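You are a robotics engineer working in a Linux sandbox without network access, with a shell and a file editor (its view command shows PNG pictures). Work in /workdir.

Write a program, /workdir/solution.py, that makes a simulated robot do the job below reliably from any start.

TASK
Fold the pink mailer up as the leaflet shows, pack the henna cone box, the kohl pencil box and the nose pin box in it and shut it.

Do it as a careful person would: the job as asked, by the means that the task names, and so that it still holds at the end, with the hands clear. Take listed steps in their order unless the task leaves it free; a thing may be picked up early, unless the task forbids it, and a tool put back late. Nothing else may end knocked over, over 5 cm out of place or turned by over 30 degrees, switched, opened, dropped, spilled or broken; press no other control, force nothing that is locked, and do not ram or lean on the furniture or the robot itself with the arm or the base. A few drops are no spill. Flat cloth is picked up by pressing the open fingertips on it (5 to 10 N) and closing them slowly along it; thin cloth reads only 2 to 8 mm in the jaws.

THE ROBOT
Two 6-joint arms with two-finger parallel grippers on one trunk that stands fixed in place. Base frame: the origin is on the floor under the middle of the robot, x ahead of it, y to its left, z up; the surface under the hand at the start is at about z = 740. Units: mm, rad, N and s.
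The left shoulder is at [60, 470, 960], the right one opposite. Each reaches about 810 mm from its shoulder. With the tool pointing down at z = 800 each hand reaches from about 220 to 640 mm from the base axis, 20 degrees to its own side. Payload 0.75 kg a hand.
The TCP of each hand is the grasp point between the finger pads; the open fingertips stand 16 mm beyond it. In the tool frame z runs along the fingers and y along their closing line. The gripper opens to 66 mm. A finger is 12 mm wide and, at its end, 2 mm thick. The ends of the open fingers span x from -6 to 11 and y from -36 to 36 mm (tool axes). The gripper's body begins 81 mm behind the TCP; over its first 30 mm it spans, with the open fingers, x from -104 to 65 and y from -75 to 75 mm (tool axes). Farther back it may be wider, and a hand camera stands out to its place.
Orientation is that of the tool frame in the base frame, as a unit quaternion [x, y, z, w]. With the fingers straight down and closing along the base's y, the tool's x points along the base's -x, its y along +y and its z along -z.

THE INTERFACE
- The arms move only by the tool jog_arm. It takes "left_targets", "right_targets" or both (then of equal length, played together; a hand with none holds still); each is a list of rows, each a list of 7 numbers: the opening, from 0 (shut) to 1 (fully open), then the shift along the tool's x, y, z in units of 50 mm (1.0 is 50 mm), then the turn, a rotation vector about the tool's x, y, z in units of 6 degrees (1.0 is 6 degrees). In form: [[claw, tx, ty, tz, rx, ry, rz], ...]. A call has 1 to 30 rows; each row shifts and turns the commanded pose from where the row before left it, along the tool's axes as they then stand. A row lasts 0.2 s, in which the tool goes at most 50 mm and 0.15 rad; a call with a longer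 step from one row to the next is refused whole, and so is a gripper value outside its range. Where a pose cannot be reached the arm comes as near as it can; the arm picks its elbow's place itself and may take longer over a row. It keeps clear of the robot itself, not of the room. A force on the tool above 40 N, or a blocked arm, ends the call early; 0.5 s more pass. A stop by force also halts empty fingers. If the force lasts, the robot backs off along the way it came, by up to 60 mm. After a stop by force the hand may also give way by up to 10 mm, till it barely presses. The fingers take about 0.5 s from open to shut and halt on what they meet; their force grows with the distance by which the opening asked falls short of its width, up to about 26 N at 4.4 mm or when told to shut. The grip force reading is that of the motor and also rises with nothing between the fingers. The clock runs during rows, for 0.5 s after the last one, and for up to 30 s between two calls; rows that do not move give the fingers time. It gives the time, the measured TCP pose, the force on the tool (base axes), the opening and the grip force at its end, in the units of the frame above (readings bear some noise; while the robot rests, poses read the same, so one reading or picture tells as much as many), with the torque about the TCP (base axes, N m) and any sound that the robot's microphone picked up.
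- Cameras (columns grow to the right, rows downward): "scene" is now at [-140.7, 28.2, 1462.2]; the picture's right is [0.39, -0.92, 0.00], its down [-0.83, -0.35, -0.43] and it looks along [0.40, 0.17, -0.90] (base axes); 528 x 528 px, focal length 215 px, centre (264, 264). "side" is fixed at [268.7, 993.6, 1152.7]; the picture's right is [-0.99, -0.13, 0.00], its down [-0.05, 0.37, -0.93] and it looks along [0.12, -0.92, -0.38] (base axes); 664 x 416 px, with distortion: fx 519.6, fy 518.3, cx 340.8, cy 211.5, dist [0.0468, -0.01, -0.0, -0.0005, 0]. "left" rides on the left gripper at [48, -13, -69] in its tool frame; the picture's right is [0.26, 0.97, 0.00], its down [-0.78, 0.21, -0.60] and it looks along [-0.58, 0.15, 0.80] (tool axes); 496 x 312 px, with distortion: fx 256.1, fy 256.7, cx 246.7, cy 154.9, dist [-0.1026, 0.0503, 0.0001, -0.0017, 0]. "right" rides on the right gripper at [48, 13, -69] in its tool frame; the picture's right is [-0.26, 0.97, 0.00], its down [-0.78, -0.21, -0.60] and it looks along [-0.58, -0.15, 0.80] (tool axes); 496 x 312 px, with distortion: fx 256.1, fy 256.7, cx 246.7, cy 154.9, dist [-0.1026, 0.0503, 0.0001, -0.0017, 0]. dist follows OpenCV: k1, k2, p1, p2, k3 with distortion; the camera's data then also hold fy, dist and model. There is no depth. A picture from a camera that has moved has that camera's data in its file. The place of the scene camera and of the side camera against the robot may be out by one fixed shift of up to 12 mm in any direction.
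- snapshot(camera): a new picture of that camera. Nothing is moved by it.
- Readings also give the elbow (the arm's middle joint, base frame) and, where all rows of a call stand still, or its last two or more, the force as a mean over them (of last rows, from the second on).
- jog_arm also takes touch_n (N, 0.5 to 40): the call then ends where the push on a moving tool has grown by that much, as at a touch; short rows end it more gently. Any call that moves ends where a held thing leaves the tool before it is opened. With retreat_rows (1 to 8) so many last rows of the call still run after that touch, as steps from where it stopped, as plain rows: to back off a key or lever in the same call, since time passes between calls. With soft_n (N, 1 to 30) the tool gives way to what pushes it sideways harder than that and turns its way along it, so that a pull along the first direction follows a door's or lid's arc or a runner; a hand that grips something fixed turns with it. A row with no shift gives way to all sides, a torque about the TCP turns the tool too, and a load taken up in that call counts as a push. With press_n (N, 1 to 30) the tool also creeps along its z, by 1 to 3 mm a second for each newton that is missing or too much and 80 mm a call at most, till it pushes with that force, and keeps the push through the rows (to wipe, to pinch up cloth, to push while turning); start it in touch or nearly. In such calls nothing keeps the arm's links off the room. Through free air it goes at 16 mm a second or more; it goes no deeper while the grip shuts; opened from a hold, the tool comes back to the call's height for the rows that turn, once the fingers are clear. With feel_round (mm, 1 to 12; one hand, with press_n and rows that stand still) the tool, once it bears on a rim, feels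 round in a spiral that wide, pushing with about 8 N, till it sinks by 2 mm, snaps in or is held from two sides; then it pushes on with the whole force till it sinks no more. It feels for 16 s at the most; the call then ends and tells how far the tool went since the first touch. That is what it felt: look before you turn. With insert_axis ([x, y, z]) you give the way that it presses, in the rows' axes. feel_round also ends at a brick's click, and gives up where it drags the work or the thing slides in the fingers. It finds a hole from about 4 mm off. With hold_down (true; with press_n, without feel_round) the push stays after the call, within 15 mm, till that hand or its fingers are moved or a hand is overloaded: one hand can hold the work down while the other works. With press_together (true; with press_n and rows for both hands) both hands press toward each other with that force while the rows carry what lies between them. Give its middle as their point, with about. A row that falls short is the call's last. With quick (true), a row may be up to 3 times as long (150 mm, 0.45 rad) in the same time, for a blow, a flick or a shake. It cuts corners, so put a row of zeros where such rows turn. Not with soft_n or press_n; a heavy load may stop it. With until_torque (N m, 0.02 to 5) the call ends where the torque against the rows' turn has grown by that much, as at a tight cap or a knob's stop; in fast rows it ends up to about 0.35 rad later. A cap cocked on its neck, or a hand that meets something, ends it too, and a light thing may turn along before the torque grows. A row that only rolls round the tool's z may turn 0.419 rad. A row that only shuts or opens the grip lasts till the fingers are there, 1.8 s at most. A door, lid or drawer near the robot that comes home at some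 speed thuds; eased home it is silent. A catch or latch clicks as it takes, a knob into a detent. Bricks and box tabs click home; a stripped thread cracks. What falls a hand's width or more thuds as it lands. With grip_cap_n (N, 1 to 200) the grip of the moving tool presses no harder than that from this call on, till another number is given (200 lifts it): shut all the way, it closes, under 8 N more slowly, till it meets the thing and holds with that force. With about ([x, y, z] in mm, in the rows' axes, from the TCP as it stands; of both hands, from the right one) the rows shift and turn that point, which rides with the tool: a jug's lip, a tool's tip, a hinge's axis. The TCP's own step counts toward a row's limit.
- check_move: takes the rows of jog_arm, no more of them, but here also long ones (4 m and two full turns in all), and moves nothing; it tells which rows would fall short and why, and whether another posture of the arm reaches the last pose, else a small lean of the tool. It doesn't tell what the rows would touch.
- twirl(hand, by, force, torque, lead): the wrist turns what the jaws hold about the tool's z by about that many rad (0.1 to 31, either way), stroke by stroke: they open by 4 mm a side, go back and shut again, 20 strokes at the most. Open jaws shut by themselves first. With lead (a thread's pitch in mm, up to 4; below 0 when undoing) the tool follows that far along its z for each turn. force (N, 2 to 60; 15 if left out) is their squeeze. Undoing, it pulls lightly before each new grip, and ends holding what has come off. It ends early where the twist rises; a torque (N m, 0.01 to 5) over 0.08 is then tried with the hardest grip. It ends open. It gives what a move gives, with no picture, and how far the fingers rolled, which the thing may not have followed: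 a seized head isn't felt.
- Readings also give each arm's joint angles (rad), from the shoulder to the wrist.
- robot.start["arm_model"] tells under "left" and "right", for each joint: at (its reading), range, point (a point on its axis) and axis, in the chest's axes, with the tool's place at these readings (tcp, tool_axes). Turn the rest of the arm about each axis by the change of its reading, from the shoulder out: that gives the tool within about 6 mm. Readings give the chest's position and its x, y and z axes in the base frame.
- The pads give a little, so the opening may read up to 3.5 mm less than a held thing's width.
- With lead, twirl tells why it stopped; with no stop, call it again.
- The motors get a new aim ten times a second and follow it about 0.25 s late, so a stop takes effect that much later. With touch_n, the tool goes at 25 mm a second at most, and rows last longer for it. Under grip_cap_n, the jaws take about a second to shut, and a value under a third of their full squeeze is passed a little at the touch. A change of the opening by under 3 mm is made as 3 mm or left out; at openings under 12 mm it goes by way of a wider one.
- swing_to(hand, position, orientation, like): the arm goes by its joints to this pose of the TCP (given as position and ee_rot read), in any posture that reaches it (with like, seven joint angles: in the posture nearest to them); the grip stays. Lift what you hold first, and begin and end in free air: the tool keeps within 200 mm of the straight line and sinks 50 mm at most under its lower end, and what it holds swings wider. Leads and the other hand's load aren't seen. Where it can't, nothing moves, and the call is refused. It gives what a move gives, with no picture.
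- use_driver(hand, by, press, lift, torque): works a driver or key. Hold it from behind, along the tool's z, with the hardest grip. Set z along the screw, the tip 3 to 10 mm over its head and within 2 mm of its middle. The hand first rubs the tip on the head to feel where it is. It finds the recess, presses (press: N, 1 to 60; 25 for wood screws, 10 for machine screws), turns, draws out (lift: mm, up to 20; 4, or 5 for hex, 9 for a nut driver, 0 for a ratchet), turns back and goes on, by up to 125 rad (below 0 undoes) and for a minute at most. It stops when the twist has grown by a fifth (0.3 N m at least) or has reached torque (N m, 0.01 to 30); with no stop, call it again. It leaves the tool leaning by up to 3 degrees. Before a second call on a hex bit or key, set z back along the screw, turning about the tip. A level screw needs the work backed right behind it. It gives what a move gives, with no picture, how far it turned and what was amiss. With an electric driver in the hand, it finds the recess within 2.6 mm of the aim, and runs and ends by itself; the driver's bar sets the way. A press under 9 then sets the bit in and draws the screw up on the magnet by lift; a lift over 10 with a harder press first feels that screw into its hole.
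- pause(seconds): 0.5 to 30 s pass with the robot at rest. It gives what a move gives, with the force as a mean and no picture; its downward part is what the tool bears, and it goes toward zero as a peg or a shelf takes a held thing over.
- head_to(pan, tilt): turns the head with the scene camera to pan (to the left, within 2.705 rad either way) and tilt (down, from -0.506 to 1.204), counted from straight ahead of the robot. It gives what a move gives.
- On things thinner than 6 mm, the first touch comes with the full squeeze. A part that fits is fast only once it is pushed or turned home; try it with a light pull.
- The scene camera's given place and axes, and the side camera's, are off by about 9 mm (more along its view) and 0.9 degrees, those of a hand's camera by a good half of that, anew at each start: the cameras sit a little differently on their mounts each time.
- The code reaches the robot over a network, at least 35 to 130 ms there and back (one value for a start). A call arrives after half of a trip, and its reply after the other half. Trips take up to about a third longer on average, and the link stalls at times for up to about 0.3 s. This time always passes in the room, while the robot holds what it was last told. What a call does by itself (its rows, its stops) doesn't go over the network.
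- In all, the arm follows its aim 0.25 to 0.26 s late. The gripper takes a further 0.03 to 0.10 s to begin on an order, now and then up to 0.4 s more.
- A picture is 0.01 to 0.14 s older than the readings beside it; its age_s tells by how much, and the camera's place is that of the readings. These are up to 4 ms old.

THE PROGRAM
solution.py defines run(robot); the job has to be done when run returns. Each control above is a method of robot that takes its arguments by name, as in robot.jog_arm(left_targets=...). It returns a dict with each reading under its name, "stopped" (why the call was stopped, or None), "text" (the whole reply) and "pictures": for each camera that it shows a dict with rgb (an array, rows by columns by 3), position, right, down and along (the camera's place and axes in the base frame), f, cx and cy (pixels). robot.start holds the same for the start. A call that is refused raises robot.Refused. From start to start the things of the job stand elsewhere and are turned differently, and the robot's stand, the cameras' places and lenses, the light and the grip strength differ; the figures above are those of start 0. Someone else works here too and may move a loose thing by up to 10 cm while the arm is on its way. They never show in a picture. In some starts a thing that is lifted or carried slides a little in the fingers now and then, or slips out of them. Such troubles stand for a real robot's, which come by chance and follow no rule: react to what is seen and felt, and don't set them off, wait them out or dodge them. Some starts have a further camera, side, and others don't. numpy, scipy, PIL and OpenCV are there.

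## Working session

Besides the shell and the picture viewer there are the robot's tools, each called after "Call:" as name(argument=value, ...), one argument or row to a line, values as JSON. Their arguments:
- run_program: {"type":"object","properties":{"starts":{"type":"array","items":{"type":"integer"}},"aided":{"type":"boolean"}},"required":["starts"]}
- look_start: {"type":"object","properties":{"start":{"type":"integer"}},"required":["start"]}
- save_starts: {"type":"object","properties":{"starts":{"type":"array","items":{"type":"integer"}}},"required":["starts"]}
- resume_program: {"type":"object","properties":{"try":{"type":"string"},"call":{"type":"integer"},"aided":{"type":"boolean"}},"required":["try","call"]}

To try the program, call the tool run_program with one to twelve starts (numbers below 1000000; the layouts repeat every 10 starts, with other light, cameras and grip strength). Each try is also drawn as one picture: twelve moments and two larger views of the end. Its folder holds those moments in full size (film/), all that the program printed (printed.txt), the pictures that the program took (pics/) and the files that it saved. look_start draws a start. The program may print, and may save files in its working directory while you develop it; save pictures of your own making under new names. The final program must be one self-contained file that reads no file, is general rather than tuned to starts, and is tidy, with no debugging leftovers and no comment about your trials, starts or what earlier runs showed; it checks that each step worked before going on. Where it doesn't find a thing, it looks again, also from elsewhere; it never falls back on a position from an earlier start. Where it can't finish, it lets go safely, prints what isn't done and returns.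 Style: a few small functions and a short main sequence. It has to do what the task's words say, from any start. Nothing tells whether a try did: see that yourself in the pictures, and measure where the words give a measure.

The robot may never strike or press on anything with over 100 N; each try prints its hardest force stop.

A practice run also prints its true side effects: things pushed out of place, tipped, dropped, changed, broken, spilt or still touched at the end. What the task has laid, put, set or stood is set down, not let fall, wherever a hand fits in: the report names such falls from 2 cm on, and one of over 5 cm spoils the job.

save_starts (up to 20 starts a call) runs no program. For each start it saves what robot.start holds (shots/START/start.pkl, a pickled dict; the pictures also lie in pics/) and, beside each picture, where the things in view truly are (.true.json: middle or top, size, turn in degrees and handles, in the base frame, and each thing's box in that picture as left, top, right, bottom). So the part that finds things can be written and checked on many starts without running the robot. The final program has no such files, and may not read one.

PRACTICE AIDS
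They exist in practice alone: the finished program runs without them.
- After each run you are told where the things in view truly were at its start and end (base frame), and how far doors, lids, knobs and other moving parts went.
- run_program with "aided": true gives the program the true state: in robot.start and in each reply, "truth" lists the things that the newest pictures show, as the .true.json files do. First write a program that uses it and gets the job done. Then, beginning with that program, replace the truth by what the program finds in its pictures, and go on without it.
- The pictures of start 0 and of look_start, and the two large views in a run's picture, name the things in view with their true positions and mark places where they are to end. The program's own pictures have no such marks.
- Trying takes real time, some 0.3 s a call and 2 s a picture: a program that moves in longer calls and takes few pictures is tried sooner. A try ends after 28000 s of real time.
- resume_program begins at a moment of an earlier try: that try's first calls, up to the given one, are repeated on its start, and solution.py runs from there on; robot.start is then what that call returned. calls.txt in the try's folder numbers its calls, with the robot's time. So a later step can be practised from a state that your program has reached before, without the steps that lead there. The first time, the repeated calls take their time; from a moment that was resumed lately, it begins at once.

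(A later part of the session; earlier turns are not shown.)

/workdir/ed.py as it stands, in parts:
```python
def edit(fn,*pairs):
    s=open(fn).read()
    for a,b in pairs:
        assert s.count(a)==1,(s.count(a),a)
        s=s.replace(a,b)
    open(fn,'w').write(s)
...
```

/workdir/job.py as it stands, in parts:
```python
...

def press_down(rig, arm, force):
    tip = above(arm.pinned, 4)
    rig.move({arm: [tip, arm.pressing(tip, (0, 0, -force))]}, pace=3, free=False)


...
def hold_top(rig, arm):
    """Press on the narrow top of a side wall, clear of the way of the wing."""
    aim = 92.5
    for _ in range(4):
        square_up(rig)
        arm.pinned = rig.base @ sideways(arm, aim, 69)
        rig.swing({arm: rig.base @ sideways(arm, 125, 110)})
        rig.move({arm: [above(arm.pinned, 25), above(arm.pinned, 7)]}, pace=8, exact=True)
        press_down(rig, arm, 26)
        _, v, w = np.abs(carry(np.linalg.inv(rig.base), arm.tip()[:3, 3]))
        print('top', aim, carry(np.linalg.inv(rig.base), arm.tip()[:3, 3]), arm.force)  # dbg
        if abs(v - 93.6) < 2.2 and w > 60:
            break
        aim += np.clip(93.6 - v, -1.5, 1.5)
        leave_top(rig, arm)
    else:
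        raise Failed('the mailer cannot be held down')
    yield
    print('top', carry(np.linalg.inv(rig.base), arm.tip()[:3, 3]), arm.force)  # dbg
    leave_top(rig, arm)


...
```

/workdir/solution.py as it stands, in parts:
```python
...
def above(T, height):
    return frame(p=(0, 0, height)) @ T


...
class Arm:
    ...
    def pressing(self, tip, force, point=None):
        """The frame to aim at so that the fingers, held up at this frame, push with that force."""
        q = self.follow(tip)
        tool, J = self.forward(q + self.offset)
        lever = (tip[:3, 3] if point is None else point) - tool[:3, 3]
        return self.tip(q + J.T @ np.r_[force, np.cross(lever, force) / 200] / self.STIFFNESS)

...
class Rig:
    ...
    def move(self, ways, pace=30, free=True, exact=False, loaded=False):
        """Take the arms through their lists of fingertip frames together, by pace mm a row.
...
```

```bash
cd /workdir && sed -n 500,612p job.py; cat merge.py; cat ed.py
```

```text
    hover(rig, arm, rig.base @ place, r, camera)
    return lifted


def stand_up(rig, arm, place, r, camera, held):
    """Stand up the kinked panel at this crease of the blank; it stays between the fingers, at the angles in held."""
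    rig.angles.update({hinge: min(angle, 8) for hinge, angle in held.items()})
    for squeeze in (5.5, 7, 6, 8, 5, 7):
        M = locate(rig) @ place
        if lift_edge(rig, arm, M, r, camera, squeeze, 54):
            w = min(arm.tip(arm.goal)[2, 3] - TABLE, r - 10)
            rig.move({arm: [M @ upright((0, -6, w), camera, gap=0)]}, pace=6, free=False)
        if arm.gap > 1.2:
            rig.grip({arm: 16}, rows=1)
            rig.move({arm: [M @ upright((0, 6, 0.65 * r), camera, gap=16)]}, pace=5, free=False)
            rig.grip({arm: 0}, rows=2)
            if arm.gap > 0.5:
                rig.angles.update(held)
                return locate(rig) @ place
        hover(rig, arm, M, r, camera)
    raise Failed('a panel could not be lifted')


def fold_over(rig, arm, M, r, camera, last, tilt=5.5):
    """Push the panel that stands between the fingers over to the last angle, and let it spring back."""
    def at(a, r=r):
        return M @ upright(polar(r, a, 2), camera, np.interp(a, (90, 145), (5.5, tilt)), 28)
    way = [at(a) for a in (*range(90, last - 5, 15), last)]
    rig.move({arm: [(way[0], 28)]}, pace=5, free=False)
    rig.push(arm, way[1:], settle=1)
    set_crease(rig)
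    rig.move({arm: way[-2::-1] + [at(70), at(60, r + 35), above(at(60, r + 35), 30)]}, pace=12, free=False)


def kink_front(rig):
    """Kink the front wall. Where it is too stiff to come up by its lying edge, an ear gives a better hold."""
    left, right = rig.arms
    for _ in range(4):
        pin(rig, right, posed((50, -30, 3), 40, -80, 180), 25, 90)
        if kink(rig, left, crease(-56.5, 20, 180), 63.1, -1):
            return
        park(rig, left)
        unpin(rig, right, 40)
        pin(rig, right, posed((-5, 60, 3), 38, -80, 180), 25, 90)
        if kink(rig, left, crease(-78, 94.9, 90), 52.8, -1, 18):
            kink(rig, left, crease(-56.5, 111, 180), 60.2, -1)
        unpin(rig, right, 40)
    raise Failed('the front wall cannot be lifted')


def fold_front(rig, arm):
    M = stand_up(rig, arm, crease(-56.5, 20, 180), 63.1, -1, {'front': 80, ('front ear', 1): -3, ('front ear', -1): -3})
    fold_over(rig, arm, M, 43, -1, 146)


def fold_front_ear(rig, arm):
    s = arm.side

    def behind(a):
        p = carry(folded(('front ear', s), {'front': 84, ('front ear', s): a}), (-70.5, s * 136.9, -0.5))
        return rig.base @ posed(p, 45, np.interp(a, (-10, 70), (100, 70)) * s, -90 * s)
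    start = frame(p=(-8, 0, 0)) @ behind(-35)
    rig.grip({arm: 0}, rows=1)
    rig.swing({arm: above(start, 100)})
    rig.move({arm: [start, behind(-35)]})
    rig.move({arm: [behind(a) for a in range(-15, 80, 15)]}, pace=10, free=False)
    rig.push(arm, [behind(a) for a in (90, 105, 120, 130, 136, 140)])
    set_crease(rig)
    rig.move({arm: [behind(a) for a in (120, 100, 80, 60)] + [above(behind(50), 90)]}, pace=12, free=False)


def fold_back_ear(rig, arm):
    s = arm.side
    edge = crease(84, 94.9 * s, 90 * s), 52.8, -s
    kink(rig, arm, *edge)
    fold_over(rig, arm, stand_up(rig, arm, *edge, {('back ear', s): 84}), 40, -s, 154, 20)


def fold_front_and_ears(rig):
    kink_front(rig)
    achieve(rig, fold_front, rig.left, {'front': 83})
    unpin(rig, rig.right, 20)
    for arm in rig.arms:
        s, other = arm.side, rig.other(arm)
        pin(rig, other, posed((50, -45 * s, 3), 25, -60 * s, 180))
        achieve(rig, fold_front_ear, arm, {('front ear', s): 84}, 60)
        achieve(rig, fold_back_ear, arm, {('back ear', s): 87})
        park(rig, arm)
        unpin(rig, other)
    park(rig)


# ---------------------------------------------------------------- back wall and side walls

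def straighten_front(rig, arm):
    def at(a):
        return rig.base @ posed(carry(folded('front', {'front': a}), (-104.5, 60, -1)), 25, 180)
    rig.grip({arm: 0}, rows=1)
    rig.swing({arm: above(at(60), 80)})
    rig.move({arm: [at(60)]})
    rig.push(arm, [at(a) for a in (75, 85, 93)], pace=5, settle=1)
    set_crease(rig)
    rig.move({arm: [at(65), above(at(60), 80)]}, pace=8, free=False)


def behind_side(rig, arm, outer, inner, tilt, x=42, gap=28):
    """The hand with its outer finger behind a side wall's free end, x from its crease, at these angles."""
    s = arm.side
    angles = {('outer', s): outer, ('top', s): inner / 2, ('inner', s): inner / 2}
    _, v, w = carry(folded(('inner', s), angles), (0, s * (168 + x), -1))
    return rig.base @ astride(s, s * v, w, tilt, -gap)


import re,sys
HEAD='''"""Fold the pink mailer up, pack the three boxes in it and shut it."""
'''
parts=[]
for fn in ('core.py','boxes.py','job.py'):
    L=[l for l in open(fn).read().split('\n') if not l.endswith('# dbg') and not re.match(r'from (core|boxes) import',l)]
    parts.append('\n'.join(L).strip('\n'))
s=HEAD+parts[0]+'\n\n\n# '+'-'*64+' seeing the boxes\n\n'+parts[1]+'\n\n\n# '+'-'*64+' moving the boxes\n\n'+parts[2]+'\n'
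open(sys.argv[1] if sys.argv[1:] else 'final.py','w').write(s)
def edit(fn,*pairs):
    s=open(fn).read()
    for a,b in pairs:
        assert s.count(a)==1,(s.count(a),a)
        s=s.replace(a,b)
    open(fn,'w').write(s)
def func(fn,name,new):
    """replace top-level def name (with decorator-less start) by new text"""
    import re
    s=open(fn).read();i=s.index(f'\ndef {name}(')+1;j=s.index('\n\n\n',i)
    open(fn,'w').write(s[:i]+new.strip('\n')+s[j:])
```

```bash
cd /workdir && python - <<'E'
from ed import edit
edit('job.py',
("""def press_down(rig, arm, force):
    tip = above(arm.pinned, 4)
    rig.move({arm: [tip, arm.pressing(tip, (0, 0, -force))]}, pace=3, free=False)""",
"""def press_down(rig, arm, force, inward=0):
    tip = above(arm.pinned, 4)
    rig.move({arm: [tip, arm.pressing(tip, (0, -inward * arm.side, -force))]}, pace=3, free=False)"""),
("""    aim = 92.5
    for _ in range(4):""","""    aim = 92.5
    for _ in range(10):"""),
("press_down(rig, arm, 26)","press_down(rig, arm, 26, inward=2)"),
("abs(v - 93.6) < 2.2","abs(v - 93.5) < 2.3"),
("aim += np.clip(93.6 - v, -1.5, 1.5)","aim += np.clip(0.5 * (93.5 - v), -1.5, 1.5)"))
E
python merge.py solution.py && awk 'length>120' solution.py; grep -n -i -E "dbg|truth|peek|mark\(|traceback|open\(" solution.py; python -c "import solution"; python -m pyflakes solution.py 2>/dev/null; cp solution.py sol_094.py; diff sol_091.py solution.py
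```

```text
1160c1160
< def press_down(rig, arm, force):
---
> def press_down(rig, arm, force, inward=0):
1162c1162
<     rig.move({arm: [tip, arm.pressing(tip, (0, 0, -force))]}, pace=3, free=False)
---
>     rig.move({arm: [tip, arm.pressing(tip, (0, -inward * arm.side, -force))]}, pace=3, free=False)
1240c1240
<     for _ in range(4):
---
>     for _ in range(10):
1245c1245
<         press_down(rig, arm, 26)
---
>         press_down(rig, arm, 26, inward=2)
1247c1247
<         if abs(v - 93.6) < 2.2 and w > 60:
---
>         if abs(v - 93.5) < 2.3 and w > 60:
1249c1249
<         aim += np.clip(93.6 - v, -1.5, 1.5)
---
>         aim += np.clip(0.5 * (93.5 - v), -1.5, 1.5)
```

Call:
run_program(
  starts=[80,81,82,83,84,85,86,87,88,89],
)

```text
start 80: the program ran to its end; ended at 2008 s after 1176 calls; force stops 0; side effects: none; picture: runs/094_start80/film.png
truly, at the start (base frame, mm): pink mailer middle [354.0, 168.0, 741.0], turned -71.0 degrees; henna cone box middle [319.0, 473.0, 749.0], turned 151.0 degrees; pink mailer inside top [357.0, 169.0, 743.0], turned -71.0 degrees; kohl pencil box middle [429.0, -138.0, 748.0], turned -61.0 degrees; nose pin box middle [543.0, -104.0, 749.0], turned -55.0 degrees; pink mailer left back ear middle [397.0, 309.0, 741.0], turned to 0.0 degrees (shut 90.0, open 0.0); pink mailer left wall top middle [301.0, 324.0, 741.0], turned to 0.0 degrees (shut 90.0, open 0.0); pink mailer left outer wall middle [312.0, 291.0, 741.0], turned to -0.0 degrees (shut 90.0, open 0.0); pink mailer left inner wall middle [290.0, 357.0, 741.0], turned to 0.0 degrees (shut 90.0, open 0.0); pink mailer left lid wing middle [484.0, 328.0, 741.0], turned to 0.0 degrees (shut 90.0, open 0.0); pink mailer back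 wall middle [437.0, 196.0, 741.0], turned to -0.0 degrees (shut 90.0, open 0.0); pink mailer left front ear middle [233.0, 254.0, 741.0], turned to -0.0 degrees (shut 90.0, open 0.0); pink mailer lid middle [519.0, 224.0, 741.0], turned to -0.0 degrees (shut 90.0, open 0.0); pink mailer right front ear middle [310.0, 27.0, 741.0], turned to -0.0 degrees (shut 90.0, open 0.0); pink mailer right inner wall middle [417.0, -21.0, 741.0], turned to 0.0 degrees (shut 90.0, open 0.0); pink mailer right wall top middle [406.0, 12.0, 741.0], turned to 0.0 degrees (shut 90.0, open 0.0)
truly, at the end (base frame, mm): pink mailer middle [321.0, 14.0, 741.0], turned -82.0 degrees; henna cone box middle [312.0, 14.0, 752.0], turned -82.0 degrees; pink mailer inside top [325.0, 15.0, 743.0], turned -82.0 degrees; kohl pencil box middle [319.0, 14.0, 769.0], turned 98.0 degrees; nose pin box middle [321.0, 15.0, 786.0], turned -82.0 degrees; pink mailer left wall top middle [307.0, 109.0, 805.0], turned to 89.9 degrees (shut 90.0, open 0.0); pink mailer right wall top middle [335.0, -80.0, 804.0], turned to 90.6 degrees (shut 90.0, open 0.0); pink mailer left outer wall middle [307.0, 112.0, 773.0], turned to 89.6 degrees (shut 90.0, open 0.0); pink mailer left lid wing middle [397.0, 114.0, 855.0], turned to 89.4 degrees (shut 90.0, open 0.0); pink mailer left inner wall middle [308.0, 105.0, 774.0], turned to 89.5 degrees (shut 90.0, open 0.0); pink mailer right lid wing middle [422.0, -58.0, 855.0], turned to 91.3 degrees (shut 90.0, open 0.0); pink mailer right outer wall middle [335.0, -83.0, 773.0], turned to 89.6 degrees (shut 90.0, open 0.0); pink mailer left back ear middle [339.0, 113.0, 772.0], turned to 89.5 degrees (shut 90.0, open 0.0); pink mailer right inner wall middle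 [334.0, -76.0, 773.0], turned to 88.7 degrees (shut 90.0, open 0.0); pink mailer left front ear middle [275.0, 104.0, 772.0], turned to 89.5 degrees (shut 90.0, open 0.0); pink mailer right back ear middle [366.0, -75.0, 772.0], turned to 89.5 degrees (shut 90.0, open 0.0)
truly, parts that move: pink mailer left back ear turns from 90 (shut) to 0 (open) degrees: 0 at the start, 0 to 156.4 on the way, 89.5 at the end; pink mailer left wall top turns from 90 (shut) to 0 (open) degrees: 0 at the start, -3.9 to 93.2 on the way, 89.9 at the end; pink mailer left outer wall turns from 90 (shut) to 0 (open) degrees: -0 at the start, -0 to 92.5 on the way, 89.6 at the end; pink mailer left inner wall turns from 90 (shut) to 0 (open) degrees: 0 at the start, 0 to 138.9 on the way, 89.5 at the end; pink mailer left lid wing turns from 90 (shut) to 0 (open) degrees: 0 at the start, 0 to 155.4 on the way, 89.4 at the end; pink mailer back wall turns from 90 (shut) to 0 (open) degrees: -0 at the start, -0 to 89.7 on the way, 89.2 at the end; pink mailer left front ear turns from 90 (shut) to 0 (open) degrees: -0 at the start, -21.6 to 144.2 on the way, 89.5 at the end; pink mailer lid turns from 90 (shut) to 0 (open) degrees: -0 at the start, -97.8 to -0 on the way, -54.7 at the end
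The left hand lets go to try again: the box has slipped from the fingers
The left hand lets go to try again: the box has slipped from the fingers
Stopped: the left hand cannot reach [303. 133. 804.]. Not done: shutting the lid.

start 81: the program ran to its end; ended at 1945 s after 1124 calls; force stops 0; side effects: none; picture: runs/094_start81/film.png
truly, at the start (base frame, mm): pink mailer middle [310.0, 72.0, 741.0], turned -54.0 degrees; henna cone box middle [597.0, 389.0, 749.0], turned 56.0 degrees; pink mailer inside top [313.0, 75.0, 743.0], turned -54.0 degrees; kohl pencil box middle [447.0, -253.0, 748.0], turned 32.0 degrees; nose pin box middle [592.0, -83.0, 749.0], turned -147.0 degrees; pink mailer right front ear middle [310.0, -76.0, 741.0], turned to -0.0 degrees (shut 90.0, open 0.0); pink mailer right wall top middle [407.0, -61.0, 741.0], turned to 0.0 degrees (shut 90.0, open 0.0); pink mailer right outer wall middle [386.0, -32.0, 741.0], turned to -0.0 degrees (shut 90.0, open 0.0); pink mailer right inner wall middle [427.0, -88.0, 741.0], turned to 0.0 degrees (shut 90.0, open 0.0); pink mailer front wall middle [239.0, 21.0, 741.0], turned to 0.0 degrees (shut 90.0, open 0.0); pink mailer right back ear middle [450.0, 27.0, 741.0], turned to 0.0 degrees (shut 90.0, open 0.0); pink mailer left back ear middle [309.0, 220.0, 741.0], turned to 0.0 degrees (shut 90.0, open 0.0); pink mailer left lid wing middle [385.0, 265.0, 741.0], turned to 0.0 degrees (shut 90.0, open 0.0); pink mailer back wall middle [381.0, 125.0, 741.0], turned to -0.0 degrees (shut 90.0, open 0.0); pink mailer lid middle [450.0, 176.0, 741.0], turned to -0.0 degrees (shut 90.0, open 0.0); pink mailer left outer wall middle [233.0, 177.0, 741.0],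 turned to -0.0 degrees (shut 90.0, open 0.0)
truly, at the end (base frame, mm): pink mailer middle [361.0, 20.0, 741.0], turned -90.0 degrees; henna cone box middle [359.0, 24.0, 752.0], turned 89.0 degrees; pink mailer inside top [365.0, 20.0, 743.0], turned -90.0 degrees; kohl pencil box middle [359.0, 22.0, 769.0], turned 91.0 degrees; nose pin box middle [362.0, 19.0, 786.0], turned -89.0 degrees; pink mailer left wall top middle [361.0, 115.0, 804.0], turned to 91.6 degrees (shut 90.0, open 0.0); pink mailer right wall top middle [362.0, -75.0, 804.0], turned to 93.0 degrees (shut 90.0, open 0.0); pink mailer left outer wall middle [361.0, 119.0, 773.0], turned to 89.6 degrees (shut 90.0, open 0.0); pink mailer left front ear middle [329.0, 115.0, 772.0], turned to 89.5 degrees (shut 90.0, open 0.0); pink mailer left lid wing middle [362.0, 107.0, 779.0], turned to 89.8 degrees (shut 90.0, open 0.0); pink mailer right outer wall middle [362.0, -79.0, 773.0], turned to 89.6 degrees (shut 90.0, open 0.0); pink mailer left inner wall middle [361.0, 111.0, 773.0], turned to 87.7 degrees (shut 90.0, open 0.0); pink mailer right front ear middle [330.0, -75.0, 772.0], turned to 89.5 degrees (shut 90.0, open 0.0); pink mailer right lid wing middle [363.0, -67.0, 779.0], turned to 89.7 degrees (shut 90.0, open 0.0); pink mailer left back ear middle [391.0, 115.0, 771.0], turned to 89.5 degrees (shut 90.0, open 0.0); pink mailer right inner wall middle [362.0, -71.0, 773.0], turned to 86.4 degrees (shut 90.0, open 0.0)
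truly, parts that move: pink mailer right front ear turns from 90 (shut) to 0 (open) degrees: -0 at the start, -17.4 to 143.2 on the way, 89.5 at the end; pink mailer right wall top turns from 90 (shut) to 0 (open) degrees: 0 at the start, -3.6 to 95.1 on the way, 93 at the end; pink mailer right outer wall turns from 90 (shut) to 0 (open) degrees: -0 at the start, -0 to 90.5 on the way, 89.6 at the end; pink mailer right inner wall turns from 90 (shut) to 0 (open) degrees: 0 at the start, 0 to 138.3 on the way, 86.4 at the end; pink mailer front wall turns from 90 (shut) to 0 (open) degrees: 0 at the start, 0 to 142.8 on the way, 89.2 at the end; pink mailer right back ear turns from 90 (shut) to 0 (open) degrees: 0 at the start, 0 to 156.4 on the way, 89.5 at the end; pink mailer left back ear turns from 90 (shut) to 0 (open) degrees: 0 at the start, 0 to 157.6 on the way, 89.5 at the end; pink mailer left lid wing turns from 90 (shut) to 0 (open) degrees: 0 at the start, 0 to 155.9 on the way, 89.8 at the end
The mailer is folded, packed and shut.

start 82: the program ran to its end; ended at 2150 s after 1237 calls; force stops 0; side effects: none; picture: runs/094_start82/film.png
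truly, at the start (base frame, mm): pink mailer middle [353.0, 43.0, 741.0], turned -121.0 degrees; henna cone box middle [608.0, 469.0, 749.0], turned -180.0 degrees; pink mailer inside top [356.0, 41.0, 743.0], turned -121.0 degrees; kohl pencil box middle [442.0, -181.0, 751.0], turned 23.0 degrees; nose pin box middle [611.0, -107.0, 751.0], turned -59.0 degrees; pink mailer left outer wall middle [419.0, 155.0, 741.0], turned to -0.0 degrees (shut 90.0, open 0.0); pink mailer left front ear middle [339.0, 190.0, 741.0], turned to -0.0 degrees (shut 90.0, open 0.0); pink mailer right back ear middle [366.0, -104.0, 741.0], turned to -0.0 degrees (shut 90.0, open 0.0); pink mailer left wall top middle [437.0, 185.0, 741.0], turned to 0.0 degrees (shut 90.0, open 0.0); pink mailer left inner wall middle [454.0, 214.0, 741.0], turned to 0.0 degrees (shut 90.0, open 0.0); pink mailer right outer wall middle [287.0, -69.0, 741.0], turned to -0.0 degrees (shut 90.0, open 0.0); pink mailer right wall top middle [269.0, -99.0, 741.0], turned to -0.0 degrees (shut 90.0, open 0.0); pink mailer right inner wall middle [252.0, -128.0, 741.0], turned to -0.0 degrees (shut 90.0, open 0.0); pink mailer right lid wing middle [447.0, -141.0, 741.0], turned to -0.0 degrees (shut 90.0, open 0.0); pink mailer left back ear middle [488.0, 102.0, 741.0], turned to 0.0 degrees (shut 90.0, open 0.0); pink mailer front wall middle [277.0, 88.0, 741.0], turned to 0.0 degrees (shut 90.0, open 0.0)
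truly, at the end (base frame, mm): pink mailer middle [379.0, 18.0, 741.0], turned -91.0 degrees; henna cone box middle [379.0, 19.0, 752.0], turned 89.0 degrees; pink mailer inside top [383.0, 18.0, 743.0], turned -91.0 degrees; kohl pencil box middle [379.0, 15.0, 769.0], turned 90.0 degrees; nose pin box middle [378.0, 17.0, 786.0], turned -90.0 degrees; pink mailer left wall top middle [380.0, 114.0, 804.0], turned to 91.3 degrees (shut 90.0, open 0.0); pink mailer right wall top middle [378.0, -77.0, 804.0], turned to 92.8 degrees (shut 90.0, open 0.0); scrap tray middle [423.0, -320.0, 751.0], turned -90.0 degrees; pink mailer left outer wall middle [380.0, 117.0, 773.0], turned to 89.6 degrees (shut 90.0, open 0.0); pink mailer left front ear middle [348.0, 114.0, 772.0], turned to 89.5 degrees (shut 90.0, open 0.0); pink mailer right outer wall middle [378.0, -80.0, 773.0], turned to 89.6 degrees (shut 90.0, open 0.0); pink mailer left lid wing middle [381.0, 105.0, 779.0], turned to 90.0 degrees (shut 90.0, open 0.0); pink mailer right front ear middle [346.0, -76.0, 772.0], turned to 89.5 degrees (shut 90.0, open 0.0); pink mailer left inner wall middle [380.0, 110.0, 773.0], turned to 88.1 degrees (shut 90.0, open 0.0); pink mailer right lid wing middle [379.0, -69.0, 779.0], turned to 90.0 degrees (shut 90.0, open 0.0); pink mailer right inner wall middle [378.0, -73.0, 773.0], turned to 86.6 degrees (shut 90.0, open 0.0)
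truly, parts that move: pink mailer left outer wall turns from 90 (shut) to 0 (open) degrees: -0 at the start, -0 to 94.2 on the way, 89.6 at the end; pink mailer left front ear turns from 90 (shut) to 0 (open) degrees: -0 at the start, -20.4 to 145.4 on the way, 89.5 at the end; pink mailer right back ear turns from 90 (shut) to 0 (open) degrees: -0 at the start, -0 to 157.3 on the way, 89.5 at the end; pink mailer left wall top turns from 90 (shut) to 0 (open) degrees: 0 at the start, -3.7 to 94.3 on the way, 91.3 at the end; pink mailer left inner wall turns from 90 (shut) to 0 (open) degrees: 0 at the start, 0 to 137 on the way, 88.1 at the end; pink mailer right outer wall turns from 90 (shut) to 0 (open) degrees: -0 at the start, -0 to 90.5 on the way, 89.6 at the end; pink mailer right wall top turns from 90 (shut) to 0 (open) degrees: -0 at the start, -3.3 to 94.9 on the way, 92.8 at the end; pink mailer right inner wall turns from 90 (shut) to 0 (open) degrees: -0 at the start, -0 to 141 on the way, 86.6 at the end
The mailer is folded, packed and shut.

start 83: the program ran to its end; ended at 2113 s after 1226 calls; force stops 0; side effects: none; picture: runs/094_start83/film.png
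truly, at the start (base frame, mm): pink mailer middle [340.0, -124.0, 741.0], turned -73.0 degrees; henna cone box middle [592.0, 347.0, 749.0], turned 103.0 degrees; pink mailer inside top [344.0, -123.0, 743.0], turned -73.0 degrees; kohl pencil box middle [602.0, -350.0, 748.0], turned -88.0 degrees; nose pin box middle [503.0, -296.0, 749.0], turned 0.0 degrees; pink mailer left inner wall middle [280.0, 66.0, 741.0], turned to 0.0 degrees (shut 90.0, open 0.0); pink mailer left wall top middle [290.0, 33.0, 741.0], turned to 0.0 degrees (shut 90.0, open 0.0); pink mailer left back ear middle [386.0, 16.0, 741.0], turned to 0.0 degrees (shut 90.0, open 0.0); pink mailer left outer wall middle [301.0, 0.0, 741.0], turned to -0.0 degrees (shut 90.0, open 0.0); pink mailer right wall top middle [389.0, -281.0, 741.0], turned to 0.0 degrees (shut 90.0, open 0.0); pink mailer right outer wall middle [379.0, -248.0, 741.0], turned to -0.0 degrees (shut 90.0, open 0.0); pink mailer right inner wall middle [400.0, -314.0, 741.0], turned to 0.0 degrees (shut 90.0, open 0.0); pink mailer right back ear middle [459.0, -212.0, 741.0], turned to 0.0 degrees (shut 90.0, open 0.0); pink mailer left lid wing middle [473.0, 34.0, 741.0], turned to 0.0 degrees (shut 90.0, open 0.0); pink mailer right front ear middle [293.0, -264.0, 741.0], turned to -0.0 degrees (shut 90.0, open 0.0); pink mailer left front ear middle [221.0, -36.0, 741.0], turned to -0.0 degrees (shut 90.0, open 0.0)
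truly, at the end (base frame, mm): pink mailer middle [366.0, 20.0, 741.0], turned -91.0 degrees; henna cone box middle [366.0, 21.0, 752.0], turned -91.0 degrees; pink mailer inside top [370.0, 20.0, 743.0], turned -91.0 degrees; kohl pencil box middle [364.0, 19.0, 769.0], turned -90.0 degrees; nose pin box middle [365.0, 18.0, 786.0], turned 90.0 degrees; pink mailer left wall top middle [367.0, 115.0, 804.0], turned to 91.4 degrees (shut 90.0, open 0.0); pink mailer right wall top middle [365.0, -75.0, 804.0], turned to 92.4 degrees (shut 90.0, open 0.0); pink mailer left outer wall middle [367.0, 119.0, 773.0], turned to 89.6 degrees (shut 90.0, open 0.0); pink mailer left front ear middle [335.0, 116.0, 772.0], turned to 89.5 degrees (shut 90.0, open 0.0); pink mailer left lid wing middle [368.0, 108.0, 779.0], turned to 89.3 degrees (shut 90.0, open 0.0); pink mailer left inner wall middle [367.0, 112.0, 773.0], turned to 87.9 degrees (shut 90.0, open 0.0); pink mailer right outer wall middle [365.0, -78.0, 773.0], turned to 89.6 degrees (shut 90.0, open 0.0); pink mailer right front ear middle [333.0, -75.0, 772.0], turned to 89.5 degrees (shut 90.0, open 0.0); pink mailer left back ear middle [398.0, 115.0, 771.0], turned to 89.5 degrees (shut 90.0, open 0.0); pink mailer right lid wing middle [366.0, -66.0, 779.0], turned to 91.6 degrees (shut 90.0, open 0.0); pink mailer right inner wall middle [365.0, -71.0, 773.0], turned to 86.9 degrees (shut 90.0, open 0.0)
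truly, parts that move: pink mailer left inner wall turns from 90 (shut) to 0 (open) degrees: 0 at the start, 0 to 134.8 on the way, 87.9 at the end; pink mailer left wall top turns from 90 (shut) to 0 (open) degrees: 0 at the start, -4 to 94.1 on the way, 91.4 at the end; pink mailer left back ear turns from 90 (shut) to 0 (open) degrees: 0 at the start, 0 to 154.8 on the way, 89.5 at the end; pink mailer left outer wall turns from 90 (shut) to 0 (open) degrees: -0 at the start, -0 to 94.1 on the way, 89.6 at the end; pink mailer right wall top turns from 90 (shut) to 0 (open) degrees: 0 at the start, -3.8 to 95 on the way, 92.4 at the end; pink mailer right outer wall turns from 90 (shut) to 0 (open) degrees: -0 at the start, -0 to 90.5 on the way, 89.6 at the end; pink mailer right inner wall turns from 90 (shut) to 0 (open) degrees: 0 at the start, 0 to 140.9 on the way, 86.9 at the end; pink mailer right back ear turns from 90 (shut) to 0 (open) degrees: 0 at the start, 0 to 152.7 on the way, 89.5 at the end
The mailer is folded, packed and shut.

start 84: the program ran to its end; ended at 1827 s after 1045 calls; force stops 0; side effects: none; picture: runs/094_start84/film.png
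truly, at the start (base frame, mm): pink mailer middle [342.0, 54.0, 741.0], turned -75.0 degrees; henna cone box middle [564.0, 334.0, 749.0], turned -67.0 degrees; pink mailer inside top [345.0, 55.0, 743.0], turned -75.0 degrees; kohl pencil box middle [605.0, -302.0, 748.0], turned -153.0 degrees; nose pin box middle [474.0, -277.0, 749.0], turned -56.0 degrees; pink mailer right inner wall middle [392.0, -138.0, 741.0], turned to 0.0 degrees (shut 90.0, open 0.0); pink mailer right wall top middle [383.0, -105.0, 741.0], turned to 0.0 degrees (shut 90.0, open 0.0); pink mailer left outer wall middle [309.0, 180.0, 741.0], turned to -0.0 degrees (shut 90.0, open 0.0); pink mailer right outer wall middle [374.0, -72.0, 741.0], turned to -0.0 degrees (shut 90.0, open 0.0); pink mailer left back ear middle [395.0, 192.0, 741.0], turned to 0.0 degrees (shut 90.0, open 0.0); pink mailer left wall top middle [300.0, 214.0, 741.0], turned to 0.0 degrees (shut 90.0, open 0.0); pink mailer right front ear middle [288.0, -84.0, 741.0], turned to -0.0 degrees (shut 90.0, open 0.0); pink mailer back wall middle [427.0, 76.0, 741.0], turned to -0.0 degrees (shut 90.0, open 0.0); pink mailer left front ear middle [227.0, 149.0, 741.0], turned to -0.0 degrees (shut 90.0, open 0.0); pink mailer left inner wall middle [291.0, 247.0, 741.0], turned to 0.0 degrees (shut 90.0, open 0.0); pink mailer right back ear middle [456.0, -40.0, 741.0], turned to 0.0 degrees (shut 90.0, open 0.0)
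truly, at the end (base frame, mm): pink mailer middle [365.0, 17.0, 742.0], turned -91.0 degrees; henna cone box middle [364.0, 14.0, 752.0], turned 89.0 degrees; pink mailer inside top [369.0, 17.0, 743.0], turned -91.0 degrees; kohl pencil box middle [366.0, 13.0, 769.0], turned -91.0 degrees; nose pin box middle [364.0, 12.0, 786.0], turned -90.0 degrees; pink mailer left wall top middle [366.0, 112.0, 804.0], turned to 92.0 degrees (shut 90.0, open 0.0); pink mailer right wall top middle [364.0, -78.0, 804.0], turned to 94.9 degrees (shut 90.0, open 0.0); pink mailer left outer wall middle [366.0, 115.0, 773.0], turned to 89.6 degrees (shut 90.0, open 0.0); pink mailer left front ear middle [334.0, 112.0, 772.0], turned to 89.5 degrees (shut 90.0, open 0.0); pink mailer right outer wall middle [364.0, -82.0, 773.0], turned to 89.6 degrees (shut 90.0, open 0.0); pink mailer left lid wing middle [367.0, 104.0, 779.0], turned to 89.7 degrees (shut 90.0, open 0.0); pink mailer right front ear middle [332.0, -78.0, 772.0], turned to 89.5 degrees (shut 90.0, open 0.0); pink mailer left inner wall middle [366.0, 108.0, 773.0], turned to 87.4 degrees (shut 90.0, open 0.0); pink mailer right lid wing middle [365.0, -71.0, 779.0], turned to 88.0 degrees (shut 90.0, open 0.0); pink mailer right inner wall middle [364.0, -75.0, 773.0], turned to 85.5 degrees (shut 90.0, open 0.0); pink mailer left back ear middle [397.0, 111.0, 771.0], turned to 89.5 degrees (shut 90.0, open 0.0)
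truly, parts that move: pink mailer right inner wall turns from 90 (shut) to 0 (open) degrees: 0 at the start, 0 to 140.1 on the way, 85.5 at the end; pink mailer right wall top turns from 90 (shut) to 0 (open) degrees: 0 at the start, -4 to 95 on the way, 94.9 at the end; pink mailer left outer wall turns from 90 (shut) to 0 (open) degrees: -0 at the start, -0 to 94.5 on the way, 89.6 at the end; pink mailer right outer wall turns from 90 (shut) to 0 (open) degrees: -0 at the start, -0.1 to 90.5 on the way, 89.6 at the end; pink mailer left back ear turns from 90 (shut) to 0 (open) degrees: 0 at the start, 0 to 158.5 on the way, 89.5 at the end; pink mailer left wall top turns from 90 (shut) to 0 (open) degrees: 0 at the start, -3.5 to 94.9 on the way, 92 at the end; pink mailer right front ear turns from 90 (shut) to 0 (open) degrees: -0 at the start, -13.7 to 145.9 on the way, 89.5 at the end; pink mailer back wall turns from 90 (shut) to 0 (open) degrees: -0 at the start, -0 to 91.2 on the way, 91.1 at the end
The mailer is folded, packed and shut.

start 85: the program ran to its end; ended at 2572 s after 1425 calls; force stops 0; side effects: none; picture: runs/094_start85/film.png
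truly, at the start (base frame, mm): pink mailer middle [317.0, 130.0, 741.0], turned -60.0 degrees; henna cone box middle [349.0, 485.0, 749.0], turned 52.0 degrees; pink mailer inside top [320.0, 132.0, 743.0], turned -60.0 degrees; kohl pencil box middle [323.0, -151.0, 748.0], turned 146.0 degrees; nose pin box middle [515.0, -154.0, 749.0], turned -10.0 degrees; pink mailer right front ear middle [302.0, -17.0, 741.0], turned to -0.0 degrees (shut 90.0, open 0.0); pink mailer right wall top middle [399.0, -13.0, 741.0], turned to 0.0 degrees (shut 90.0, open 0.0); pink mailer right inner wall middle [416.0, -43.0, 741.0], turned to 0.0 degrees (shut 90.0, open 0.0); pink mailer right outer wall middle [382.0, 17.0, 741.0], turned to -0.0 degrees (shut 90.0, open 0.0); pink mailer right back ear middle [452.0, 69.0, 741.0], turned to 0.0 degrees (shut 90.0, open 0.0); pink mailer front wall middle [241.0, 86.0, 741.0], turned to 0.0 degrees (shut 90.0, open 0.0); pink mailer left lid wing middle [414.0, 312.0, 741.0], turned to 0.0 degrees (shut 90.0, open 0.0); pink mailer left back ear middle [332.0, 277.0, 741.0], turned to 0.0 degrees (shut 90.0, open 0.0); pink mailer lid middle [468.0, 217.0, 741.0], turned to -0.0 degrees (shut 90.0, open 0.0); pink mailer back wall middle [393.0, 174.0, 741.0], turned to -0.0 degrees (shut 90.0, open 0.0); pink mailer tuck flap middle [540.0, 258.0, 741.0], turned to -0.0 degrees (shut 90.0, open 0.0)
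truly, at the end (base frame, mm): pink mailer middle [361.0, 16.0, 741.0], turned -90.0 degrees; henna cone box middle [358.0, 17.0, 752.0], turned -91.0 degrees; pink mailer inside top [365.0, 16.0, 743.0], turned -90.0 degrees; kohl pencil box middle [357.0, 14.0, 769.0], turned 90.0 degrees; nose pin box middle [356.0, 6.0, 786.0], turned -94.0 degrees; pink mailer left wall top middle [361.0, 111.0, 804.0], turned to 90.6 degrees (shut 90.0, open 0.0); scrap tray middle [373.0, -320.0, 751.0], turned -90.0 degrees; pink mailer right wall top middle [361.0, -79.0, 804.0], turned to 92.8 degrees (shut 90.0, open 0.0); pink mailer left outer wall middle [361.0, 115.0, 773.0], turned to 89.6 degrees (shut 90.0, open 0.0); pink mailer left front ear middle [329.0, 111.0, 772.0], turned to 89.5 degrees (shut 90.0, open 0.0); pink mailer left lid wing middle [362.0, 103.0, 779.0], turned to 90.7 degrees (shut 90.0, open 0.0); pink mailer left inner wall middle [361.0, 107.0, 773.0], turned to 88.7 degrees (shut 90.0, open 0.0); pink mailer right outer wall middle [361.0, -83.0, 773.0], turned to 89.6 degrees (shut 90.0, open 0.0); pink mailer right front ear middle [329.0, -79.0, 772.0], turned to 89.5 degrees (shut 90.0, open 0.0); pink mailer left back ear middle [392.0, 111.0, 771.0], turned to 89.5 degrees (shut 90.0, open 0.0); pink mailer right lid wing middle [361.0, -71.0, 779.0], turned to 91.1 degrees (shut 90.0, open 0.0)
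truly, parts that move: pink mailer right front ear turns from 90 (shut) to 0 (open) degrees: -0 at the start, -14.1 to 143.6 on the way, 89.5 at the end; pink mailer right wall top turns from 90 (shut) to 0 (open) degrees: 0 at the start, -3.8 to 94.9 on the way, 92.8 at the end; pink mailer right inner wall turns from 90 (shut) to 0 (open) degrees: 0 at the start, 0 to 140.7 on the way, 86.6 at the end; pink mailer right outer wall turns from 90 (shut) to 0 (open) degrees: -0 at the start, -0 to 90.5 on the way, 89.6 at the end; pink mailer right back ear turns from 90 (shut) to 0 (open) degrees: 0 at the start, 0 to 157.3 on the way, 89.5 at the end; pink mailer front wall turns from 90 (shut) to 0 (open) degrees: 0 at the start, 0 to 141.7 on the way, 89.2 at the end; pink mailer left lid wing turns from 90 (shut) to 0 (open) degrees: 0 at the start, 0 to 157.4 on the way, 90.7 at the end; pink mailer left back ear turns from 90 (shut) to 0 (open) degrees: 0 at the start, 0 to 152.6 on the way, 89.5 at the end
The mailer is folded, packed and shut.

start 86: the program ran to its end; ended at 2074 s after 1185 calls; force stops 0; side effects: none; picture: runs/094_start86/film.png
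truly, at the start (base frame, mm): pink mailer middle [330.0, 42.0, 741.0], turned -94.0 degrees; henna cone box middle [614.0, 385.0, 749.0], turned -178.0 degrees; pink mailer inside top [334.0, 42.0, 743.0], turned -94.0 degrees; kohl pencil box middle [559.0, -178.0, 748.0], turned -93.0 degrees; nose pin box middle [668.0, -114.0, 749.0], turned 90.0 degrees; pink mailer left back ear middle [424.0, 157.0, 741.0], turned to 0.0 degrees (shut 90.0, open 0.0); pink mailer left outer wall middle [339.0, 172.0, 741.0], turned to -0.0 degrees (shut 90.0, open 0.0); pink mailer left wall top middle [341.0, 207.0, 741.0], turned to 0.0 degrees (shut 90.0, open 0.0); pink mailer left inner wall middle [343.0, 241.0, 741.0], turned to 0.0 degrees (shut 90.0, open 0.0); pink mailer right inner wall middle [317.0, -156.0, 741.0], turned to 0.0 degrees (shut 90.0, open 0.0); pink mailer right wall top middle [320.0, -122.0, 741.0], turned to 0.0 degrees (shut 90.0, open 0.0); pink mailer right outer wall middle [322.0, -87.0, 741.0], turned to -0.0 degrees (shut 90.0, open 0.0); pink mailer left front ear middle [252.0, 168.0, 741.0], turned to -0.0 degrees (shut 90.0, open 0.0); pink mailer left lid wing middle [512.0, 141.0, 741.0], turned to 0.0 degrees (shut 90.0, open 0.0); pink mailer back wall middle [418.0, 37.0, 741.0], turned to -0.0 degrees (shut 90.0, open 0.0); pink mailer right back ear middle [409.0, -83.0, 741.0], turned to 0.0 degrees (shut 90.0, open 0.0)
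truly, at the end (base frame, mm): pink mailer middle [375.0, 22.0, 741.0], turned -89.0 degrees; henna cone box middle [377.0, 22.0, 752.0], turned -90.0 degrees; pink mailer inside top [379.0, 22.0, 743.0], turned -89.0 degrees; kohl pencil box middle [371.0, 16.0, 769.0], turned -90.0 degrees; nose pin box middle [372.0, 13.0, 786.0], turned 91.0 degrees; pink mailer left wall top middle [374.0, 117.0, 804.0], turned to 91.0 degrees (shut 90.0, open 0.0); pink mailer right wall top middle [376.0, -74.0, 804.0], turned to 93.5 degrees (shut 90.0, open 0.0); scrap tray middle [426.0, -320.0, 751.0], turned -90.0 degrees; pink mailer left outer wall middle [374.0, 120.0, 773.0], turned to 89.6 degrees (shut 90.0, open 0.0); pink mailer left front ear middle [342.0, 116.0, 772.0], turned to 89.5 degrees (shut 90.0, open 0.0); pink mailer left lid wing middle [375.0, 108.0, 779.0], turned to 91.2 degrees (shut 90.0, open 0.0); pink mailer left inner wall middle [374.0, 113.0, 773.0], turned to 88.3 degrees (shut 90.0, open 0.0); pink mailer right front ear middle [344.0, -74.0, 772.0], turned to 89.5 degrees (shut 90.0, open 0.0); pink mailer right outer wall middle [376.0, -77.0, 773.0], turned to 89.6 degrees (shut 90.0, open 0.0); pink mailer right lid wing middle [377.0, -65.0, 779.0], turned to 91.1 degrees (shut 90.0, open 0.0); pink mailer left back ear middle [404.0, 117.0, 771.0], turned to 89.5 degrees (shut 90.0, open 0.0)
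truly, parts that move: pink mailer left back ear turns from 90 (shut) to 0 (open) degrees: 0 at the start, 0 to 154.8 on the way, 89.5 at the end; pink mailer left outer wall turns from 90 (shut) to 0 (open) degrees: -0 at the start, -0 to 92.3 on the way, 89.6 at the end; pink mailer left wall top turns from 90 (shut) to 0 (open) degrees: 0 at the start, -4.3 to 94.9 on the way, 91 at the end; pink mailer left inner wall turns from 90 (shut) to 0 (open) degrees: 0 at the start, 0 to 137.3 on the way, 88.3 at the end; pink mailer right inner wall turns from 90 (shut) to 0 (open) degrees: 0 at the start, 0 to 140.1 on the way, 85.8 at the end; pink mailer right wall top turns from 90 (shut) to 0 (open) degrees: 0 at the start, -4.1 to 95 on the way, 93.5 at the end; pink mailer right outer wall turns from 90 (shut) to 0 (open) degrees: -0 at the start, -0 to 90.5 on the way, 89.6 at the end; pink mailer left front ear turns from 90 (shut) to 0 (open) degrees: -0 at the start, -17.2 to 146.9 on the way, 89.5 at the end
The left hand lets go to try again: what was held left the fingers
The mailer is folded, packed and shut.

start 87: the program ran to its end; ended at 999 s after 625 calls; force stops 2, the hardest at 44 N; side effects: none; picture: runs/094_start87/film.png
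truly, at the start (base frame, mm): pink mailer middle [291.0, 118.0, 741.0], turned -97.0 degrees; henna cone box middle [363.0, 471.0, 749.0], turned -127.0 degrees; pink mailer inside top [295.0, 117.0, 743.0], turned -97.0 degrees; kohl pencil box middle [346.0, -159.0, 748.0], turned -115.0 degrees; nose pin box middle [580.0, -182.0, 749.0], turned -66.0 degrees; pink mailer right back ear middle [363.0, -12.0, 741.0], turned to 0.0 degrees (shut 90.0, open 0.0); pink mailer right wall top middle [271.0, -46.0, 741.0], turned to 0.0 degrees (shut 90.0, open 0.0); pink mailer right outer wall middle [275.0, -11.0, 741.0], turned to -0.0 degrees (shut 90.0, open 0.0); pink mailer right inner wall middle [267.0, -80.0, 741.0], turned to 0.0 degrees (shut 90.0, open 0.0); pink mailer right lid wing middle [451.0, -13.0, 741.0], turned to 0.0 degrees (shut 90.0, open 0.0); pink mailer back wall middle [379.0, 107.0, 741.0], turned to -0.0 degrees (shut 90.0, open 0.0); pink mailer right front ear middle [191.0, 9.0, 741.0], turned to -0.0 degrees (shut 90.0, open 0.0); pink mailer left outer wall middle [307.0, 247.0, 741.0], turned to -0.0 degrees (shut 90.0, open 0.0); pink mailer left back ear middle [392.0, 226.0, 741.0], turned to 0.0 degrees (shut 90.0, open 0.0); pink mailer lid middle [464.0, 97.0, 741.0], turned to -0.0 degrees (shut 90.0, open 0.0); pink mailer left wall top middle [311.0, 281.0, 741.0], turned to 0.0 degrees (shut 90.0, open 0.0)
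truly, at the end (base frame, mm): pink mailer middle [342.0, 25.0, 741.0], turned -88.0 degrees; henna cone box middle [363.0, 471.0, 749.0], turned -127.0 degrees; pink mailer inside top [346.0, 25.0, 743.0], turned -88.0 degrees; kohl pencil box middle [270.0, -324.0, 748.0], turned -91.0 degrees; nose pin box middle [522.0, -267.0, 749.0], turned 180.0 degrees; pink mailer left inner wall middle [337.0, 137.0, 812.0], turned to 64.3 degrees (shut 90.0, open 0.0); pink mailer left wall top middle [336.0, 164.0, 794.0], turned to 35.2 degrees (shut 90.0, open 0.0); pink mailer left front ear middle [301.0, 122.0, 775.0], turned to 82.9 degrees (shut 90.0, open 0.0); pink mailer left back ear middle [399.0, 130.0, 780.0], turned to 72.8 degrees (shut 90.0, open 0.0); pink mailer left outer wall middle [337.0, 143.0, 766.0], turned to 50.5 degrees (shut 90.0, open 0.0); pink mailer back wall middle [421.0, 28.0, 763.0], turned to 43.4 degrees (shut 90.0, open 0.0); pink mailer right back ear middle [407.0, -68.0, 780.0], turned to 88.5 degrees (shut 90.0, open 0.0); pink mailer front wall middle [281.0, 23.0, 772.0], turned to 81.4 degrees (shut 90.0, open 0.0); pink mailer right front ear middle [309.0, -75.0, 775.0], turned to 81.3 degrees (shut 90.0, open 0.0); pink mailer lid middle [498.0, 31.0, 774.0], turned to -55.3 degrees (shut 90.0, open 0.0); pink mailer left lid wing middle [494.0, 142.0, 774.0], turned to 0.2 degrees (shut 90.0, open 0.0)
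truly, parts that move: pink mailer right back ear turns from 90 (shut) to 0 (open) degrees: 0 at the start, 0 to 153.5 on the way, 88.5 at the end; pink mailer right wall top turns from 90 (shut) to 0 (open) degrees: 0 at the start, 0 to 0.2 on the way, 0.1 at the end; pink mailer right outer wall turns from 90 (shut) to 0 (open) degrees: -0 at the start, -0 to -0 on the way, 0 at the end; pink mailer right inner wall turns from 90 (shut) to 0 (open) degrees: 0 at the start, 0 to 0 on the way, -0 at the end; pink mailer right lid wing turns from 90 (shut) to 0 (open) degrees: 0 at the start, 0 to 0.1 on the way, 0.1 at the end; pink mailer back wall turns from 90 (shut) to 0 (open) degrees: -0 at the start, -0 to 87.6 on the way, 43.4 at the end; pink mailer right front ear turns from 90 (shut) to 0 (open) degrees: -0 at the start, -10.6 to 144.9 on the way, 81.3 at the end; pink mailer left outer wall turns from 90 (shut) to 0 (open) degrees: -0 at the start, -0 to 93.1 on the way, 50.5 at the end
Stopped: the tabs of the left side wall do not click. Not done: folding the back and side walls, folding the wings, packing the boxes, shutting the lid.

start 88: the program ran to its end; ended at 1840 s after 1068 calls; force stops 0; side effects: none; picture: runs/094_start88/film.png
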